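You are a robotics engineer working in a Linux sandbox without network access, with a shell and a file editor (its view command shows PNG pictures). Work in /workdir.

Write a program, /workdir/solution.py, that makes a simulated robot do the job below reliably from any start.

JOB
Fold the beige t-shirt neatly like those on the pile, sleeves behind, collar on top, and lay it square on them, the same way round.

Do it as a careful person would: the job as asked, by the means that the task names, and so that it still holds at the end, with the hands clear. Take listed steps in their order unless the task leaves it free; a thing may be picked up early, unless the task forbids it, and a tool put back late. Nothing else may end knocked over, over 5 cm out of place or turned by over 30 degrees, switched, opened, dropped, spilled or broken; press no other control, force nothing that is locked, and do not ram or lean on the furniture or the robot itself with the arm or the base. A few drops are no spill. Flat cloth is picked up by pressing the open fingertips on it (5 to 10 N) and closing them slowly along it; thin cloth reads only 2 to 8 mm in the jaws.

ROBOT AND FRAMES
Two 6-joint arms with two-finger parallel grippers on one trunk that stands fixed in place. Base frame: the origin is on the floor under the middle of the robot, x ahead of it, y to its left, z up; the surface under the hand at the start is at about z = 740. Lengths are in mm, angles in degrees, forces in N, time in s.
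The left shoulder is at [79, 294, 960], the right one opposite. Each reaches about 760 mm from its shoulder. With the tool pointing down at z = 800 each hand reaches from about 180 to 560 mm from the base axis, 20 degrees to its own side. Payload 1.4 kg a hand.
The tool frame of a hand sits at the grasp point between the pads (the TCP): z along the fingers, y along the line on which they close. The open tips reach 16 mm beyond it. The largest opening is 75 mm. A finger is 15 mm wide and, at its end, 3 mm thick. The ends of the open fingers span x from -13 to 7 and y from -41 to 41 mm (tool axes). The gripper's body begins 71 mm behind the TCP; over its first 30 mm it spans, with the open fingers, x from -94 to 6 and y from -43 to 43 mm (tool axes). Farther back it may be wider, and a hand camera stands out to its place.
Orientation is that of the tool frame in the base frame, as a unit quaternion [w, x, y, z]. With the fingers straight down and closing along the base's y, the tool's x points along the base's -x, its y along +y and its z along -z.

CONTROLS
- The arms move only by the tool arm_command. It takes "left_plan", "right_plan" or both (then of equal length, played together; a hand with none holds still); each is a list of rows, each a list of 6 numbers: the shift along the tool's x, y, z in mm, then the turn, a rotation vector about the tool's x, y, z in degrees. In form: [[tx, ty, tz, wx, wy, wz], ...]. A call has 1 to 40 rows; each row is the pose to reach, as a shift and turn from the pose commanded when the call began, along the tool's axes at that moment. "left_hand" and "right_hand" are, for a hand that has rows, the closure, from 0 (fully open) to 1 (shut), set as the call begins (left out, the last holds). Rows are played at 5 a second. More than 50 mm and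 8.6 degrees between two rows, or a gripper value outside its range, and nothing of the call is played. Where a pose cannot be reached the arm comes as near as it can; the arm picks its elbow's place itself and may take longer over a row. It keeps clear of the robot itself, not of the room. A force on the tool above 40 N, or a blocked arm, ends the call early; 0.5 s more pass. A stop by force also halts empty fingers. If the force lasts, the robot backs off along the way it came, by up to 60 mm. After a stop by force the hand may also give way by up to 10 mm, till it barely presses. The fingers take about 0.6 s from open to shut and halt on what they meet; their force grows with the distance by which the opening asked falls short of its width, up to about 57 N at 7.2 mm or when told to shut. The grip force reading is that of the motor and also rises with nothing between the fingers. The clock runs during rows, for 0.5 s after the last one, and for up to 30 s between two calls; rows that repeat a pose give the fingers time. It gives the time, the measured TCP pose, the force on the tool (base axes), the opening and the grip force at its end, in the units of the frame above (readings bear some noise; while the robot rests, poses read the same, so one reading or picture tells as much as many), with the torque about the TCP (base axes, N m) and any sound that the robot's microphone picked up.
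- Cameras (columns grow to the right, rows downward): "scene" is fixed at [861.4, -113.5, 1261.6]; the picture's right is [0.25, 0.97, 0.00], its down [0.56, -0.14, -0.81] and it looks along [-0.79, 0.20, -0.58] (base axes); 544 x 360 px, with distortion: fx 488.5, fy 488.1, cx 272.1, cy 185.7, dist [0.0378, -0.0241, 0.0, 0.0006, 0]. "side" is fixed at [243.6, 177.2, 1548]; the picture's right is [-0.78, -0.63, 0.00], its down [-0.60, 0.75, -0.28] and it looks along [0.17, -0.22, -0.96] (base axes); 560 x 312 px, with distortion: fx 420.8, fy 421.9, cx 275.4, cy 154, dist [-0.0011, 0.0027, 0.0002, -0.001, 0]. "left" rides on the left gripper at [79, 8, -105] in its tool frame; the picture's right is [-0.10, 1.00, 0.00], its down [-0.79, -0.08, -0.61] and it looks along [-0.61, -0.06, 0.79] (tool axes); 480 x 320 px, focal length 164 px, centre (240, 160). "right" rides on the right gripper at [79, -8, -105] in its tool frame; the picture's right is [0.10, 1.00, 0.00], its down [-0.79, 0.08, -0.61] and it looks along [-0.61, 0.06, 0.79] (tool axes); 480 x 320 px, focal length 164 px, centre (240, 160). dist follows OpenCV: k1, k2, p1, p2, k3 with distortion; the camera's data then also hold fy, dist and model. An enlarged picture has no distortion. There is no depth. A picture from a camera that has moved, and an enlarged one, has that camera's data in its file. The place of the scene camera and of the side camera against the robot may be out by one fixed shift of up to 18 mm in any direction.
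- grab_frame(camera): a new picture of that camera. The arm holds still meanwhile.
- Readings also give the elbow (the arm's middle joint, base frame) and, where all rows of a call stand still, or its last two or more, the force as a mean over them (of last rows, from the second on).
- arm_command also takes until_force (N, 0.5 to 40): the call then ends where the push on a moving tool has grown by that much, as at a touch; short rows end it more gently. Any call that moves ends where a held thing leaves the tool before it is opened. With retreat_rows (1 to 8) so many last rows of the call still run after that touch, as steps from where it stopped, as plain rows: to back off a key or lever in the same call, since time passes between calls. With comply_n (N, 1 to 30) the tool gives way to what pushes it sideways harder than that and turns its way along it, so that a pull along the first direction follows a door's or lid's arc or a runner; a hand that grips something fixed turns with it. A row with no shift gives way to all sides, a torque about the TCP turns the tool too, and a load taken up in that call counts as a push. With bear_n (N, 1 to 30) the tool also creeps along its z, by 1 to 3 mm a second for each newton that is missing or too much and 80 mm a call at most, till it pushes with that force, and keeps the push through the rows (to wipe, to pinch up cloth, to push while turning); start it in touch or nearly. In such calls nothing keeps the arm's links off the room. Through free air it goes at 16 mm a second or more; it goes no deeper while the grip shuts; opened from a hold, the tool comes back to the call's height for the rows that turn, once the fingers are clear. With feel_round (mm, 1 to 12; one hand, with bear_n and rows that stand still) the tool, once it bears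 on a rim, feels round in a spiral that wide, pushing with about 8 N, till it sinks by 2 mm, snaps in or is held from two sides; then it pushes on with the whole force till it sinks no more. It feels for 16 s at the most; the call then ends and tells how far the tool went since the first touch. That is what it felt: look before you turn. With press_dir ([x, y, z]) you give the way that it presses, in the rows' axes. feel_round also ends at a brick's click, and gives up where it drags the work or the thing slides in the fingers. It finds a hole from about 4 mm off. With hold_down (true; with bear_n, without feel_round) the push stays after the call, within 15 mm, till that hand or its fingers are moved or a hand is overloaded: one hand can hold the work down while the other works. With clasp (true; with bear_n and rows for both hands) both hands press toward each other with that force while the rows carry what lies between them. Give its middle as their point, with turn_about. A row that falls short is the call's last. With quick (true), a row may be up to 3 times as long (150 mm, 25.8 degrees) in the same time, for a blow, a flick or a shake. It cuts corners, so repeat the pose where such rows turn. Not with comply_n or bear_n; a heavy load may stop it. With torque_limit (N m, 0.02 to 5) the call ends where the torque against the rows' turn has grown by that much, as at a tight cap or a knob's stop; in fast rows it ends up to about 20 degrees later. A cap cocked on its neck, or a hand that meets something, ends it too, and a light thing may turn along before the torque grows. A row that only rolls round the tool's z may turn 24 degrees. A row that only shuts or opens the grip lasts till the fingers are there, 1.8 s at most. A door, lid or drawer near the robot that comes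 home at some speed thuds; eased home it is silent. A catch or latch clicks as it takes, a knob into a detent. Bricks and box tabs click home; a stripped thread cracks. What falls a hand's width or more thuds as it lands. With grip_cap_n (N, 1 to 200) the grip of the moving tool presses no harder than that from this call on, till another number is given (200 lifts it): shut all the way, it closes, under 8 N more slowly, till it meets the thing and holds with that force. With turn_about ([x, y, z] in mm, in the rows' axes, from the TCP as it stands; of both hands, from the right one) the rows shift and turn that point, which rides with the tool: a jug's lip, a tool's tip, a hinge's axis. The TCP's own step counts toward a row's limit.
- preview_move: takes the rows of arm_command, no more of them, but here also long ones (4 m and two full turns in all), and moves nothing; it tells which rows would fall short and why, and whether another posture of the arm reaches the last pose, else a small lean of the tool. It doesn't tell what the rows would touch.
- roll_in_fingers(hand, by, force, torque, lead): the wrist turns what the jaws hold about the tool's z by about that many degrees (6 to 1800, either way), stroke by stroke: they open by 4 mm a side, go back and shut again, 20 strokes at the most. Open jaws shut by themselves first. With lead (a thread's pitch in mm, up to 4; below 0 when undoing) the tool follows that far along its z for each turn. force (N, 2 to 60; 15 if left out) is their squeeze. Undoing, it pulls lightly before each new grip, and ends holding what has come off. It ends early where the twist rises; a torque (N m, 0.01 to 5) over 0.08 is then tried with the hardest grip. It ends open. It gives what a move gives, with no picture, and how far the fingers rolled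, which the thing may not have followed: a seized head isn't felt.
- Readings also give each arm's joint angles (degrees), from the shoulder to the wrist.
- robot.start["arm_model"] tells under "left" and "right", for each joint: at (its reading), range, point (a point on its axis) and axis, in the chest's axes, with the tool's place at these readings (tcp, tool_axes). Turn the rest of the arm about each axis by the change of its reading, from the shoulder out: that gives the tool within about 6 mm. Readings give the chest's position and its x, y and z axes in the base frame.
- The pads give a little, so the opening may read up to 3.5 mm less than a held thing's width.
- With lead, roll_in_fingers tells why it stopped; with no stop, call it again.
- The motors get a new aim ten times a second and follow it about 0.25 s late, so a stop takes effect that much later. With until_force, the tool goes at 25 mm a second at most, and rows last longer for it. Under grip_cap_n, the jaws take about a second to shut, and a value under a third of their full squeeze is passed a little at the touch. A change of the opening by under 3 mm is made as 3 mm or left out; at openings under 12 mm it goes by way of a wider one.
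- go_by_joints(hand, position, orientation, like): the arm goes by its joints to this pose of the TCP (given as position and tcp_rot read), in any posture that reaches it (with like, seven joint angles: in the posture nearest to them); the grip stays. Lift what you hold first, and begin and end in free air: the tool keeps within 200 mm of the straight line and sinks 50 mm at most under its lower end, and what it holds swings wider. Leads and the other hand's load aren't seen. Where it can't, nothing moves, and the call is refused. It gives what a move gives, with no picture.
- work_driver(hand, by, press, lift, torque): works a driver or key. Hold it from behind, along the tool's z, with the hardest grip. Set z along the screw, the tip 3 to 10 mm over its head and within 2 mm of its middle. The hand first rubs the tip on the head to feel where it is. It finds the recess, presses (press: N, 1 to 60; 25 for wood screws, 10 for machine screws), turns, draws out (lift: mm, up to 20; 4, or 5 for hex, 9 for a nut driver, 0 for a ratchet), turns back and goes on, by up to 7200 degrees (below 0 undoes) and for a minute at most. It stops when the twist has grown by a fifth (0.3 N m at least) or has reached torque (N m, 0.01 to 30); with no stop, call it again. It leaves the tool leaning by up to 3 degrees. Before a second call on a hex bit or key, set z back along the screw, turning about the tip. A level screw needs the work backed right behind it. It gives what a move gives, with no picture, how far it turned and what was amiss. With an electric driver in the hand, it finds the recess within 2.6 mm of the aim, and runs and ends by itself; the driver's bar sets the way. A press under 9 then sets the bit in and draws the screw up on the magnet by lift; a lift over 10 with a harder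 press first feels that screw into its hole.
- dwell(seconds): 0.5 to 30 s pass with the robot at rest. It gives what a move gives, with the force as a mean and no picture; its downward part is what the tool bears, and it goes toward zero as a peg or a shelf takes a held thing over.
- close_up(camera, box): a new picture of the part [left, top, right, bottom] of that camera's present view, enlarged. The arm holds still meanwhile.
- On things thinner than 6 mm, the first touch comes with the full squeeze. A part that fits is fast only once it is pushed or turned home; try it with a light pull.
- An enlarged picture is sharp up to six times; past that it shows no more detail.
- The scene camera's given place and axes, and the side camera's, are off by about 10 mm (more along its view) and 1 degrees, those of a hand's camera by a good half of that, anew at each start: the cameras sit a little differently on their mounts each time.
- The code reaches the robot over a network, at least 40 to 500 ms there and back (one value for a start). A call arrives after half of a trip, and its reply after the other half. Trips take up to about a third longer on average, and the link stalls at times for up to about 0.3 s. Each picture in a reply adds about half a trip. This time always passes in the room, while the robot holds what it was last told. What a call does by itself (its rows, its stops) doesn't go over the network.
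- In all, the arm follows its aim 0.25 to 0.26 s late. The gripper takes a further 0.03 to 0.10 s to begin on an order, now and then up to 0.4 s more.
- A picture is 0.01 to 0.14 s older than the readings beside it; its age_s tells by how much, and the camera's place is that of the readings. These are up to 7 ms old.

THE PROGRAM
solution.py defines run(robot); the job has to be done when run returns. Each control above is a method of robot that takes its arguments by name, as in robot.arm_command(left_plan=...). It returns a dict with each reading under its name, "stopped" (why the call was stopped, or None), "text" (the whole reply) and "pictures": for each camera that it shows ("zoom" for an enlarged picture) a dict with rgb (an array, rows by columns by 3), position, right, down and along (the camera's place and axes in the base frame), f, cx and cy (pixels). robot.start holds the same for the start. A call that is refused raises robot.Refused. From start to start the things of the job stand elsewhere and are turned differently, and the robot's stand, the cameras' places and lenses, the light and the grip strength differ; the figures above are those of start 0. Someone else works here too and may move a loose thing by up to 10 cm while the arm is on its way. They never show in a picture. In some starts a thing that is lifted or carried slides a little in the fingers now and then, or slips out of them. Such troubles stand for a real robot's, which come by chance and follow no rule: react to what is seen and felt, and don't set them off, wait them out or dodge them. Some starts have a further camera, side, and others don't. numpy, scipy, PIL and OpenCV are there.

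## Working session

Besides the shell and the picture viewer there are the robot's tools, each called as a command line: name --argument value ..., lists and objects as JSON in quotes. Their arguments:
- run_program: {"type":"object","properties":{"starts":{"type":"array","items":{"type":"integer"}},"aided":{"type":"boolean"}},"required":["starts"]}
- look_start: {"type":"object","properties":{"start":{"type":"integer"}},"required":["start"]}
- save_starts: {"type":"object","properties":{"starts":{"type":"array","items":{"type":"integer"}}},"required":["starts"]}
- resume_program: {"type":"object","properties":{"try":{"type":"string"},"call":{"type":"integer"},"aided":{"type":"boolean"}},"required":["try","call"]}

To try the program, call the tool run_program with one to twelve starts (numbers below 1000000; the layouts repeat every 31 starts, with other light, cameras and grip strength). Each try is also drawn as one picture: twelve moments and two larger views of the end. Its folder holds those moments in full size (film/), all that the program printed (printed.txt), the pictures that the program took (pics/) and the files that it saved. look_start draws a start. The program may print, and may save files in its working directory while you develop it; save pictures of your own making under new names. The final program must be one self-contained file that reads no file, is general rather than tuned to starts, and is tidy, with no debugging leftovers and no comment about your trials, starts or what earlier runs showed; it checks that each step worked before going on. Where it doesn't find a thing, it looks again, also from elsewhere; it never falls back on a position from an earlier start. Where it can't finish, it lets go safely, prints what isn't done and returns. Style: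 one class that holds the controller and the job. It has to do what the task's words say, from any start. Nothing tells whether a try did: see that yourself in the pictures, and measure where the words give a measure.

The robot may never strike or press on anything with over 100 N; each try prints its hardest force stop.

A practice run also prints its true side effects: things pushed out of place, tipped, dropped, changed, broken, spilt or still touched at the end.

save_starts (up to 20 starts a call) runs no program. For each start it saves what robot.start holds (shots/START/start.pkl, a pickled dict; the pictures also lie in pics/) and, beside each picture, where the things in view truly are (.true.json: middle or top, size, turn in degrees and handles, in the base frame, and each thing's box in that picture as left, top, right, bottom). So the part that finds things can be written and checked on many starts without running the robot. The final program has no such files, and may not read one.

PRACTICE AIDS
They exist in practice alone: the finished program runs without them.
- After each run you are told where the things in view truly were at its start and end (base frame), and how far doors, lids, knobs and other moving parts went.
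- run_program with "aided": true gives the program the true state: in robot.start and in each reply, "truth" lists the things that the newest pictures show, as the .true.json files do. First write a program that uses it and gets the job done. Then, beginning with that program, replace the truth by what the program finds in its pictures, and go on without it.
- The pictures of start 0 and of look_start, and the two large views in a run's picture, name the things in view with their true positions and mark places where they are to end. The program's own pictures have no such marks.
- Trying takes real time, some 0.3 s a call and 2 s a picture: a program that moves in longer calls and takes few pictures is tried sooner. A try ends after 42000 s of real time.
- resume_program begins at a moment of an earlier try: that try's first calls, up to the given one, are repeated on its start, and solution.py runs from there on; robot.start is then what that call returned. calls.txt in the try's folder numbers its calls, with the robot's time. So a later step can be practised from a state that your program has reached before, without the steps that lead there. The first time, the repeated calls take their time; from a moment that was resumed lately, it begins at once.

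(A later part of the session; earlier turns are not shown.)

View /workdir/dev/a.png

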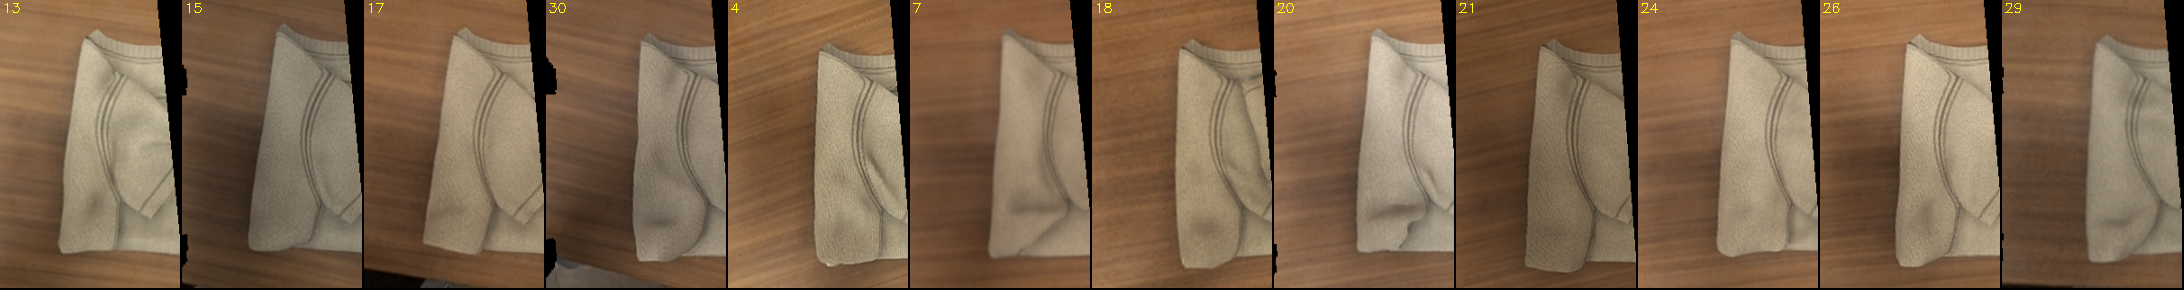

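```bash
cd /workdir && ls dev && wc -l dev/core.py dev/job.py && cat dev/mk.sh && cat dev/core.py
```

```text
a.png
apex.py
b.png
ba.py
base.py
cal.py
cal12.pkl
cal16.pkl
cal4.pkl
cal9.pkl
chk.py
core.py
core_v1.py
core_v4.py
e0.py
e1.py
e10.py
e11.py
e12.py
e13.py
e14.py
e15.py
e16.py
e17.py
e18.py
e19.py
e2.py
e20.py
e21.py
e22.py
e23.py
e24.py
e3.py
e4.py
e5.py
e6.py
e7.py
e8.py
e9.py
fake.py
film.py
grid.py
hooks.py
jfit.py
jfit2.py
jfit3.py
job.py
job_v1.py
job_v2.py
job_v3.py
job_v4.py
job_v5.py
job_v6.py
job_v7.py
kin.py
lg.sh
mk.sh
mont.py
off.py
ov.py
pnp.py
r1.py
rect.py
reg.py
res.py
sheet.py
sig.py
st.py
t.py
t2.py
t3.py
t4.py
t5.py
t_fit.py
tile.py
tops.py
trailer.py
views.pkl
wid.py
  503 dev/core.py
  409 dev/job.py
  912 total
cd /workdir && cat dev/core.py dev/job.py dev/sig.py dev/cal.py dev/hooks.py dev/$1.py > solution.py && python3 -c "import ast;ast.parse(open('solution.py').read())"
"""Folds a t-shirt that lies back up on the table and lays it on the pile beside it."""
import cv2
import numpy as np
from scipy.optimize import least_squares
from scipy.spatial.transform import Rotation

HANDS = ("right", "left")
SIDE = {"right": -1, "left": 1}
X, Y, Z = np.eye(3)
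TABLE = 740.0

# The arm: link lengths in mm, joint stiffness in N mm / rad, places in the tool frame.
UPPER_ARM, FOREARM, WRIST_DROP, SHOULDER_OUT, FOREARM_BEND = 264.0, 252.2, 74.0, 20.0, 13.8
STIFFNESS = np.array([95, 95, 95, 15, 15, 15]) * 1e3
TIP = np.array([-3.0, 0.0, 16.0])
WRIST = np.array([-44.0, 0.0, -166.0])
FINGER_POINTS = np.array([[4.3, -39.0, 15.0], [4.3, 39.0, 15.0]])
OPEN = 75.0
# What an arm's readings may be off by: joint zeros and sag (degrees), and a linear field of shifts (mm).
ERROR_SPREAD = np.r_[1, 3, 3, 4, 2.5, 4, 0.7, 0.7, np.tile([10, 3, 3, 3], 3)]

# Half of the flat shirt's outline: u runs from the hem to the collar, v to the left.
OUTLINE = np.array([(0, 0), (0, 166.3), (261, 166.2), (246, 203.5), (340, 261.3), (376.3, 203),
                    (405.7, 147), (420.7, 108), (436.8, 67.2), (448.5, 53.2), (437.6, 33),
                    (433.9, 16), (433.7, 0)], float)
NECK, COLLAR_TIPS = OUTLINE[-1, 0], OUTLINE[:, 0].max()
CLOTH, WOOD = 1, -1

# A shape is (x, y, yaw) and five cuts: each side's distance from the middle at hem and neck, and the bottom's u.
RIGHT, LEFT, BOTTOM = slice(3, 5), slice(5, 7), 7
UNFOLDED = np.array([400.0, 400, 400, 400, -100])
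FOLDED = np.array([94.0, 94, 94, 94, 219])
MIDDLE, PILE_MIDDLE, PILE_TOP, PILE_SIZE = 333.0, 315.0, 42.0, np.array([229.0, 189.0])
CUFF, CUFF_GRIP = OUTLINE[4], np.array([334.5, 247.3])
HEM_FOLD, SIDE_FOLD, FOLDED_MIDDLE = 186.0, 64.0, 312.0
THIN_HOLD = 1.3

# Poses over the shirt as (u, v outward, height, yaw outward, tilt).
WIDE_VIEWS = ((60, 120, 240, 0, 0), (150, 200, 240, -70, 0), (160, 60, 240, -20, 0), (100, 0, 200, 30, 0),
              (40, 80, 220, -90, 0))
NEAR_VIEWS = ((30, 100, 100, -90, 0), (40, 130, 110, 0, 0), (250, 120, 200, -50, 10), (320, 230, 120, -50, 0),
              (300, 210, 130, 20, 10), (290, 0, 170, 0, 20))
# Pairs of (x, y, yaw) from which the right hand looks for the pile.
PILE_VIEWS = (((420, -300, -90), (400, -380, -10)), ((380, -500, -60), (480, -420, 60)), ((300, -350, 30), (480, -200, 0)))


def turn(axis, degrees=1.0):
    return cv2.Rodrigues(np.radians(np.asarray(axis, float) * degrees))[0]


def turn_between(a, b):
    """The rotation vector, in degrees and base axes, that takes orientation a to b."""
    return np.degrees(Rotation.from_matrix(b @ a.T).as_rotvec())


def blend(a, b, share):
    return a[0] + (b[0] - a[0]) * share, turn(turn_between(a[1], b[1]), share) @ a[1]


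def unit(vector):
    return vector / np.linalg.norm(vector)


def tool(yaw, tilt=0.0, lean=0.0):
    """Fingers down, turned by yaw, tilted about the closing line and leaned along it."""
    return turn(Z, yaw) @ turn(X, lean) @ turn(-Y, tilt) @ np.diag([-1.0, 1.0, -1.0])


def place(frame, u, v, height=0.0):
    """The base-frame point at (u, v) of a frame (x, y, yaw) on the table."""
    return np.array([frame[0], frame[1], TABLE]) + turn(Z, frame[2]) @ [u, v, height]


def local(frame, points):
    """The (u, v) of base-frame points in a frame on the table."""
    return (np.asarray(points)[..., :2] - frame[:2]) @ turn(Z, frame[2])[:2, :2]


def outline_gap(points):
    """How far (u, v) points lie outside the flat shirt's outline."""
    edge = np.diff(OUTLINE, axis=0)
    offset = np.c_[points[:, 0], np.abs(points[:, 1])][:, None] - OUTLINE[:-1]
    along = np.clip((offset * edge).sum(2) / (edge * edge).sum(1), 0, 1)
    distance = np.linalg.norm(offset - along[..., None] * edge, axis=2)
    rows, nearest = np.arange(len(points)), distance.argmin(1)
    offset, edge = offset[rows, nearest], edge[nearest]
    return distance[rows, nearest] * np.sign(edge[:, 0] * offset[:, 1] - edge[:, 1] * offset[:, 0])


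def shape_gap(shape, points):
    """How far base-frame points lie outside a shape: a frame and the cuts that folds make in the outline."""
    uv = local(shape, points)
    share = np.c_[1 - uv[:, 0] / NECK, uv[:, 0] / NECK]
    return np.max([outline_gap(uv), -uv[:, 1] - share @ shape[RIGHT], uv[:, 1] - share @ shape[LEFT],
                   shape[BOTTOM] - uv[:, 0]], axis=0)


def robust_fit(misfit, start, spread, widths, expected=None):
    """Gauss-Newton steps that heed misfits of about each width in turn and keep near the expected values."""
    state, expected = start, start if expected is None else expected
    free = np.eye(len(start))[spread > 0] * spread
    for width in widths:
        now = misfit(state)
        slopes = np.array([misfit(state + 1e-5 * step) - now for step in free]).T / 1e-5
        weight = 0.4 / (1 + (now / width) ** 2) ** 0.75 / np.sqrt(width) * (np.abs(slopes / spread[spread > 0]).max(1) < 100)
        state = state - np.linalg.lstsq(np.vstack([slopes * weight[:, None], np.eye(len(free))]), np.r_[
            now * weight, (state - expected)[spread > 0] / spread[spread > 0]], rcond=None)[0] @ free
    return state


class ShirtFolder:
    def __init__(self, robot):
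        self.robot = robot
        self.reading = robot.start
        chest = np.array(robot.start["chest position"], float)
        self.base = {h: chest + np.array(robot.start["arm_model"][h]["point"][0]) * [1, 1, 0] for h in HANDS}
        self.sent = {h: self.read_pose(h) for h in HANDS}
        self.error = {h: np.zeros(len(ERROR_SPREAD)) for h in HANDS}
        self.stated_mount = {}
        for hand in HANDS:
            tip, axes = self.sent[hand]
            position, rows = self.camera_of(robot.start["pictures"][hand])
            self.stated_mount[hand] = axes.T @ (position - tip), rows @ axes
        self.mount = dict(self.stated_mount)
        self.colours = {}
        self.shirt = self.pile = self.pile_top = None

    # The arms' geometry. A pose is (middle of the fingertips, tool axes).

    def read_pose(self, hand):
        w, x, y, z = self.reading[hand + "_tcp_rot"]
        axes = Rotation.from_quat([x, y, z, w]).as_matrix()
        return np.array(self.reading[hand + "_position"]) + axes @ TIP, axes

    def linkage(self, hand, pose):
        """Each joint's point and axis for a pose, and whether the joints' ranges allow it."""
        tip, axes = pose
        base, fingers = self.base[hand], axes[:, 2]
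        wrist = tip + axes @ (WRIST - TIP)
        out = unit((wrist - base) * [1, 1, 0])
        across = np.array([-out[1], out[0], 0.0])
        pitch = np.arctan2(-fingers[2], fingers @ out)
        drop = np.cos(pitch) * out - np.sin(pitch) * Z
        hinge = np.sin(pitch) * out + np.cos(pitch) * Z
        shoulder, knuckle = base + SHOULDER_OUT * out, wrist - WRIST_DROP * drop
        span = knuckle - shoulder
        length = np.linalg.norm(span)
        rise = np.arccos(np.clip((length ** 2 + UPPER_ARM ** 2 - FOREARM ** 2) / (2 * length * UPPER_ARM), -1, 1))
        elbow = shoulder + turn(across, -np.degrees(rise)) @ span * UPPER_ARM / length
        forearm = knuckle - elbow
        bend = np.degrees(pitch - np.arctan2(-forearm[2], forearm @ out)) - FOREARM_BEND
        roll = np.degrees(np.arctan2(-axes[:, 1] @ hinge, -axes[:, 0] @ hinge))
        allowed = 130 < length < 505 and abs(bend) < 85 and abs(roll) < 115
        return (np.array([base, shoulder, elbow, knuckle, wrist, wrist]),
                np.array([Z, across, across, across, hinge, fingers]), allowed)

    def bent(self, hand, pose, angles):
        """The pose after turning each joint by a few degrees."""
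        tip, axes = pose
        points, directions, _ = self.linkage(hand, pose)
        for point, direction, angle in list(zip(points, directions, angles))[::-1]:
            rotation = turn(direction, angle)
            tip, axes = point + rotation @ (tip - point), rotation @ axes
        return tip, axes

    def actual(self, hand, pose):
        """Where the hand truly is when the motors read this pose."""
        error = self.error[hand]
        angles = error[:6].copy()
        angles[1:3] += error[6:8] * (np.linalg.norm((pose[0] - self.base[hand])[:2]) - 450) / 200
        tip, axes = self.bent(hand, pose, angles)
        return tip + error[8:].reshape(3, 4) @ np.r_[1, (pose[0] - [450, 0, 880]) / 200], axes

    def nominal(self, hand, pose, ease=True):
        """The pose to ask of the motors; with ease the tool is tilted as far as the reach needs."""
        tip, axes = pose
        for _ in range(3):
            true_tip, true_axes = self.actual(hand, (tip, axes))
            tip, axes = tip + pose[0] - true_tip, pose[1] @ true_axes.T @ axes
            if ease:
                axes = self.eased(hand, (tip, axes))[1]
        return tip, axes

    def eased(self, hand, pose):
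        _, directions, allowed = self.linkage(hand, pose)
        if not allowed:
            for angle in np.outer(np.arange(1.5, 80, 1.5), [-1, 1]).ravel():
                tilted = pose[0], turn(directions[1], angle) @ pose[1]
                if self.linkage(hand, tilted)[2]:
                    return tilted
        return pose

    def reaches(self, hand, pose):
        return self.linkage(hand, self.nominal(hand, pose, ease=False))[2]

    def steepest(self, hand, tip, yaw, lean=0.0, least=0):
        """The most upright tool that reaches a point with some room to spare, or None."""
        for tilt in range(least, 52, 2):
            axes = tool(yaw, tilt, lean)
            if all(self.reaches(hand, (tip + rise * Z, axes)) for rise in (-12, 25)):
                return axes
        return None

    def pressed(self, hand, pose, force):
        """The command under which the soft joints press down at a pose with that force."""
        points, directions, _ = self.linkage(hand, pose)
        torque = np.cross(directions, pose[0] - points) @ (-force * Z)
        return self.bent(hand, pose, np.degrees(torque / STIFFNESS))

    def pose(self, hand):
        return self.actual(hand, self.read_pose(hand))

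    def aim(self, hand):
        return self.actual(hand, self.sent[hand])

    def opening(self, hand):
        return self.reading[hand + "_grip_width"]

    # Motion

    def command(self, **arguments):
        self.reading = self.robot.arm_command(**arguments)

    def plan(self, hand, poses):
        tip, axes = self.sent[hand]
        return [np.r_[axes.T @ (p - r @ TIP - tip) + TIP, axes.T @ turn_between(axes, r)].tolist() for p, r in poses]

    def can_play(self, hand, way):
        """Whether the arm, by its own preview, gets through these motor poses clear of the robot."""
        return "fall short" not in self.robot.preview_move(**{hand + "_plan": self.plan(hand, way)})["text"]

    def can_press(self, hand, pose):
        tip, axes = self.pressed(hand, self.nominal(hand, pose), 12)
        return self.can_play(hand, [(tip + 120 * Z, axes), (tip + 40 * Z, axes), (tip - 6 * X, axes)])

    def rows_along(self, ways, step, swing, ease):
        """Cuts the hands' ways into equal numbers of poses no more than step and swing apart."""
        rows = {h: [self.sent[h]] for h in ways}
        for goals in zip(*ways.values()):
            legs = {h: (rows[h][-1], goal) for h, goal in zip(ways, goals)}
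            count = int(np.ceil(max(max(np.linalg.norm(b[0] - a[0]) / step, 1,
                                        np.linalg.norm(turn_between(a[1], b[1])) / swing) for a, b in legs.values())))
            for hand, (a, b) in legs.items():
                poses = [blend(a, b, (k + 1) / count) for k in range(count)]
                rows[hand] += [self.eased(hand, pose) for pose in poses] if ease else poses
        return {h: rows[h][1:] for h in ways}

    def play(self, ways, step=44.0, opening=None, hold=0, **options):
        """Plays ways of motor poses; tells whether they were played to the end."""
        poses = self.rows_along(self.rows_along(ways, step, 7.9, True), 46.0, 8.4, False)
        poses = {h: way + way[-1:] * hold for h, way in poses.items()}
        for first in range(0, len(next(iter(poses.values()))), 40):
            arguments = dict(options)
            for hand, way in poses.items():
                arguments[hand + "_plan"] = self.plan(hand, way[first:first + 40])
                if opening is not None:
                    arguments[hand + "_hand"] = 1 - opening / OPEN
            self.command(**arguments)
            for hand, way in poses.items():
                self.sent[hand] = way[first:first + 40][-1]
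            astray = [h for h in ways if np.linalg.norm(self.sent[h][0] - self.read_pose(h)[0]) > 70]
            if self.reading["stopped"] or astray or "as far as" in self.reading["text"]:
                self.sent.update({h: self.read_pose(h) for h in ways})
                return False
        return True

    def follow(self, ways, **options):
        return self.play({h: [self.nominal(h, pose) for pose in way] for h, way in ways.items()}, **options)

    def go(self, goals, **options):
        return self.follow({h: [pose] for h, pose in goals.items()}, **options)

    def grip(self, hands, opening, hold=1):
        return self.play({h: [self.sent[h]] for h in hands}, opening=opening, hold=hold)

    # Pictures

    @staticmethod
    def camera_of(picture):
        return np.array(picture["position"], float), np.array([picture[k] for k in ("right", "down", "along")], float)

    @staticmethod
    def shades(rgb):
        """Per pixel: a tint that tells wood from cloth in glare and shadow, brightness, redness and yellowness."""
        red, green, blue = np.log(cv2.GaussianBlur(rgb.astype(np.float32), (0, 0), 0.8) + 2).transpose(2, 0, 1)
        return np.array([red - 1.25 * green + 0.25 * blue, np.exp(green), red - green, green - blue])

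    @staticmethod
    def pixels(view, points):
        """Where points given in the camera's axes show in a picture."""
        depth = np.where(points[..., 2:] > 1, points[..., 2:], np.nan)
        return np.nan_to_num(points[..., :2] / depth * view["f"] + [view["cx"], view["cy"]], nan=-1e4)

    def view_of(self, hand, picture):
        position, rows = self.camera_of(picture)
        offset, mount_rows = self.stated_mount[hand]
        axes = Rotation.from_matrix(rows.T @ mount_rows).as_matrix()
        return dict(picture, hand=hand, pose=(position - axes @ offset, axes), opening=self.opening(hand))

    def snap(self, hand):
        return self.view_of(hand, self.robot.grab_frame(camera=hand)["pictures"][hand])

    def camera(self, view):
        tip, axes = self.actual(view["hand"], view["pose"])
        offset, rows = self.mount[view["hand"]]
        return tip + axes @ offset, rows @ axes.T

    def clear_of_gripper(self, view):
        """The part of a picture that the gripper does not hide."""
        offset, rows = self.mount[view["hand"]]
        tips = FINGER_POINTS * [1, (view["opening"] + 3) / (OPEN + 3), 1] - TIP
        a, b = self.pixels(view, (tips - offset) @ rows.T)
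        grid = np.dstack(np.meshgrid(*map(np.arange, view["rgb"].shape[1::-1]))) - (a + b) / 2
        along = unit(rows[:2, 1])
        aside, below = np.abs(grid @ along) - np.linalg.norm(b - a) / 2, grid @ [-along[1], along[0]]
        return (below < -6) | ((aside < -9) & (below < 45)) | (aside > 1.25 * below + 12)

    def learn_colours(self, view):
        """Splits the bright part of a view of shirt and table into its two tints."""
        shades, usable = self.shades(view["rgb"]), self.clear_of_gripper(view)
        usable[:, :70] = usable[:, -70:] = False
        shades = shades[:, usable & (shades[1] > 0.4 * np.percentile(shades[1][usable], 90))]
        tint = shades[0]
        split = np.percentile(tint, [10, 90]).mean()
        for _ in range(8):
            split = 0.5 * np.median(tint[tint < split]) + 0.5 * np.median(tint[tint >= split])
        self.colours[view["hand"]] = split, *np.median(shades[1:, tint < split], axis=1)

    def labels(self, view):
        if "labels" not in view:
            split, bright, cloth_red, cloth_yellow = self.colours[view["hand"]]
            tint, light, red, yellow = self.shades(view["rgb"])
            red, yellow, square = red - cloth_red, yellow - cloth_yellow, np.ones((3, 3), np.uint8)
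            printed = np.uint8((red > 0.17) & (yellow < 0.25 * red) & (light > 0.2 * bright))
            printed = cv2.dilate(cv2.morphologyEx(printed, cv2.MORPH_OPEN, square), square, iterations=2)
            cloth = cv2.morphologyEx((tint < split) & (light > 0.42 * bright) | printed, cv2.MORPH_OPEN, square) > 0
            wood = (tint >= split) & (light > 0.2 * bright) & ~cloth
            view["labels"] = (CLOTH * cloth + WOOD * wood) * self.clear_of_gripper(view) * self.clear_of_pile(view)
        return view["labels"]

    def clear_of_pile(self, view):
        """The part of a picture that the pile, once it is found, does not take up."""
        clear = np.ones(view["rgb"].shape[:2], np.uint8)
        if self.pile is not None:
            position, rows = self.camera(view)
            box = np.array([place(self.pile, u, v, height) for u in np.linspace(192, 436, 6)
                            for v in np.linspace(-104, 104, 6) for height in (0, PILE_TOP + 4)])
            box = (box - position) @ rows.T
            box = box[box[:, 2] > 20]
            if len(box) > 2:
                cv2.fillConvexPoly(clear, cv2.convexHull(np.int32(self.pixels(view, box))), 0)
        return clear

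    def edge_rays(self, view):
        """Rays, in the camera's axes, to places where cloth borders on wood."""
        if "rays" not in view:
            labels, found = np.pad(self.labels(view), 4), []
            for dy, dx in ((0, 1), (1, 0), (0, -1), (-1, 0)):
                def ahead(count):
                    return np.roll(labels, (-count * dy, -count * dx), (0, 1))
                y, x = np.nonzero((labels == CLOTH) & (ahead(1) != CLOTH) & (ahead(2) == WOOD)
                                  & (ahead(4) == WOOD) & (ahead(-3) == CLOTH))
                found.append(np.c_[x + dx / 2, y + dy / 2] - 3.5)
            spots = np.vstack(found)[::2]
            view["rays"] = np.c_[(spots - [view["cx"], view["cy"]]) / view["f"], np.ones(len(spots))]
        return view["rays"]

    def edge_points(self, view, height=2.0):
        """The cloth's edge on a level plane, and how many pixels a millimetre there is worth."""
        position, rows = self.camera(view)
        rays = self.edge_rays(view) @ rows
        rays /= np.linalg.norm(rays, axis=1, keepdims=True)
        slope = np.maximum(-rays[:, 2], 1e-3)
        distance = (position[2] - TABLE - height) / slope
        return position + rays * distance[:, None], view["f"] * np.sqrt(slope) / distance

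    def top_view(self, views, frame, us, vs, height=2.0):
        """Cloth (above 0), wood (below 0) and unseen (0) on a grid; nearer and steeper views count more."""
        grid = place(frame, 0, 0, height) + np.dstack(np.meshgrid(us, vs, indexing="ij")) @ turn(Z, frame[2]).T[:2]
        total, weights = np.zeros(grid.shape[:2]), np.full(grid.shape[:2], 1e-9)
        for view in views:
            position, rows = self.camera(view)
            spots = np.float32(self.pixels(view, (grid - position) @ rows.T) - 0.5)
            seen = cv2.remap(np.float32(self.labels(view)), spots[..., 0], spots[..., 1], cv2.INTER_LINEAR)
            distance = np.linalg.norm(grid - position, axis=2)
            weight = ((position[2] - TABLE - height) / distance) ** 4 * (300 / distance) ** 2
            total += seen * weight
            weights += np.abs(seen) * weight
        return total / weights

    # Finding the shirt, and the errors of the arms and cameras against it

    def learn_mount(self, view):
        """Corrects the camera's place on the hand by the two open fingertips that it shows."""
        scale, corner = 4, np.array([150, 105])
        patch = cv2.resize(np.float32(view["rgb"][105:185, 150:330, 0]), None, fx=scale, fy=scale,
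                           interpolation=cv2.INTER_CUBIC)
        dark, tips = np.percentile(patch, 5), []
        for index, half in enumerate(np.hsplit(patch, 2)):
            limit = dark + 0.4 * (np.percentile(half, 60) - dark)
            for _ in range(2):
                parts = cv2.connectedComponents(np.uint8(half < limit))[1]
                y, x = np.nonzero(parts == np.bincount(parts[-1], parts[-1] > 0).argmax())
                top = y < y.min() + 2 * scale
                if y.min() < 4 * scale:
                    return None
                above = half[y.min() - 4 * scale:y.min() - 2 * scale, x[top].min():x[top].max() + 1]
                limit = (dark + np.median(above)) / 2
            tips.append(corner + (np.array([x[top].mean() + index * half.shape[1], y[top].mean()]) + 0.5) / scale)
        offset, rows = self.stated_mount[view["hand"]]

        def misfit(change):
            seen = self.pixels(view, (FINGER_POINTS - TIP - offset - change[:3]) @ turn(change[3:]) @ rows.T)
            return np.r_[(seen - tips).ravel() / 0.3, change[:3] / 7, change[3:] / 0.5]
        return least_squares(misfit, np.zeros(6)).x

    def search(self, views, cuts, yaws, height=2.0, besides=None):
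        """The shape with these cuts that best covers the cloth in the views, besides a known shape."""
        cell, size, corner = 6.0, 110, np.array([-200, -1000])
        xs, ys = np.arange(corner[0], 1100, cell), np.arange(corner[1], 900, cell)
        seen = np.float32(self.top_view(views, np.zeros(3), xs, ys, height))
        if besides is not None:
            cells = np.dstack(np.meshgrid(xs, ys, indexing="ij")).reshape(-1, 2)
            seen[shape_gap(besides, cells).reshape(seen.shape) < 15] = 0
        grid = (np.dstack(np.meshgrid(np.arange(size), np.arange(size), indexing="ij")) - size / 2) * cell
        middles = np.dstack(np.meshgrid(xs[:1 - size], ys[:1 - size], indexing="ij")) + size / 2 * cell
        middle_u, best = (max(cuts[-1], 0) + NECK) / 2, (-np.inf, None)
        for yaw in yaws:
            origin = turn(Z, yaw)[:2, 0] * -middle_u
            gap = shape_gap(np.r_[origin, yaw, cuts], grid.reshape(-1, 2)).reshape(size, size)
            score = cv2.matchTemplate(seen, np.float32((gap < 0) - 1.0 * ((gap > 0) & (gap < 40))), cv2.TM_CCORR)
            if score.max() > best[0]:
                best = score.max(), np.r_[middles.reshape(-1, 2)[score.argmax()] + origin, yaw, cuts]
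        return best[1]

    def fit_shape(self, views, guess, spread, heights=(2.0,), keep=None):
        """Fits a shape that fills these heights to the cloth's edges; also gives how many points lie on it."""
        layers = [np.concatenate([self.edge_points(view, height)[0] for view in views]) for height in heights]
        worth = np.concatenate([self.edge_points(view, heights[-1])[1] for view in views])
        kept = np.abs(shape_gap(guess, layers[-1])) < 70
        if keep is not None:
            kept &= keep(*local(guess, layers[-1]).T)

        def misfit(shape):
            return np.min([shape_gap(shape, points[kept]) for points in layers], axis=0) * np.minimum(worth[kept], 0.7)
        shape = robust_fit(misfit, guess, np.array(spread, float), (12, 8, 5, 3, 2, 2, 1.5, 1.5))
        return shape, int((np.abs(misfit(shape)) < 1.5).sum())

    def fit_errors(self, views):
        """Fits the shirt's frame and both arms' errors to the outline in all views."""
        def misfit(values):
            self.shirt, self.error = np.r_[values[:3], UNFOLDED], dict(zip(HANDS, np.split(values[3:], 2)))
            return np.concatenate([outline_gap(local(self.shirt, points)) * worth
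                                   for points, worth in map(self.edge_points, views)])
        start = np.r_[self.shirt[:3], self.error["right"], self.error["left"]]
        misfit(robust_fit(misfit, start, np.r_[200, 200, 50, ERROR_SPREAD, ERROR_SPREAD], (12, 8, 5, 3, 2, 1.5, 1, 1),
                          start * (np.arange(len(start)) < 3)))

    def agreement(self, view, slack=0.0):
        """The share of the cloth's edge near the shirt's outline that lies on it, give or take the slack."""
        points, worth = self.edge_points(view)
        gap = np.abs(shape_gap(self.shirt, points))
        return ((gap - slack) * worth < 2.5).sum() / max((gap < 30 + 4 * slack).sum(), 40)

    def over(self, hand, u, v, height, yaw=0.0, tilt=0.0):
        """A pose over the shirt; v and yaw count outward, to the hand's own side."""
        return place(self.shirt, u, SIDE[hand] * v, height), tool(self.shirt[2] + SIDE[hand] * yaw, tilt)

    def parked(self, hand):
        return np.array([260.0, SIDE[hand] * 400.0, 960.0]), tool(0)

    def calibrate(self):
        for spot in ((330, 150), (400, 120), (300, 300)):
            self.go({h: (np.array([spot[0], SIDE[h] * spot[1] + 20, 980.0]), tool(10)) for h in HANDS}, opening=OPEN)
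            views = [self.snap(h) for h in HANDS]
            for view in views:
                self.learn_colours(view)
            self.shirt = self.search(views, UNFOLDED, range(-180, 180, 6))
            self.go({h: self.parked(h) for h in HANDS})
            views, mounts = [], {}
            for hand in HANDS:
                for pose in WIDE_VIEWS:
                    self.go({hand: self.over(hand, *pose)})
                    views.append(self.snap(hand))
                self.go({hand: self.parked(hand)})
                self.learn_colours(views[-len(WIDE_VIEWS)])
                mounts = [m for m in map(self.learn_mount, views[-len(WIDE_VIEWS):]) if m is not None]
                change = np.median(mounts, axis=0) if mounts else np.zeros(6)
                offset, rows = self.stated_mount[hand]
                self.mount[hand] = offset + change[:3], rows @ turn(change[3:]).T
            self.shirt = self.search(views, UNFOLDED, self.shirt[2] + np.arange(-12, 13, 3))
            self.fit_errors(views)
            for hand in HANDS:
                for pose in NEAR_VIEWS:
                    self.go({hand: self.over(hand, *pose)})
                    views.append(self.snap(hand))
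                self.go({hand: self.parked(hand)})
            self.fit_errors(views)
            self.note("calibrated", self.shirt, [round(self.agreement(v), 2) for v in views], self.error) #D
            if np.percentile([self.agreement(view) for view in views], 15) > 0.55:
                return
            self.error = {h: np.zeros(len(ERROR_SPREAD)) for h in HANDS}
        raise RuntimeError("no t-shirt was found lying flat on the table")
```

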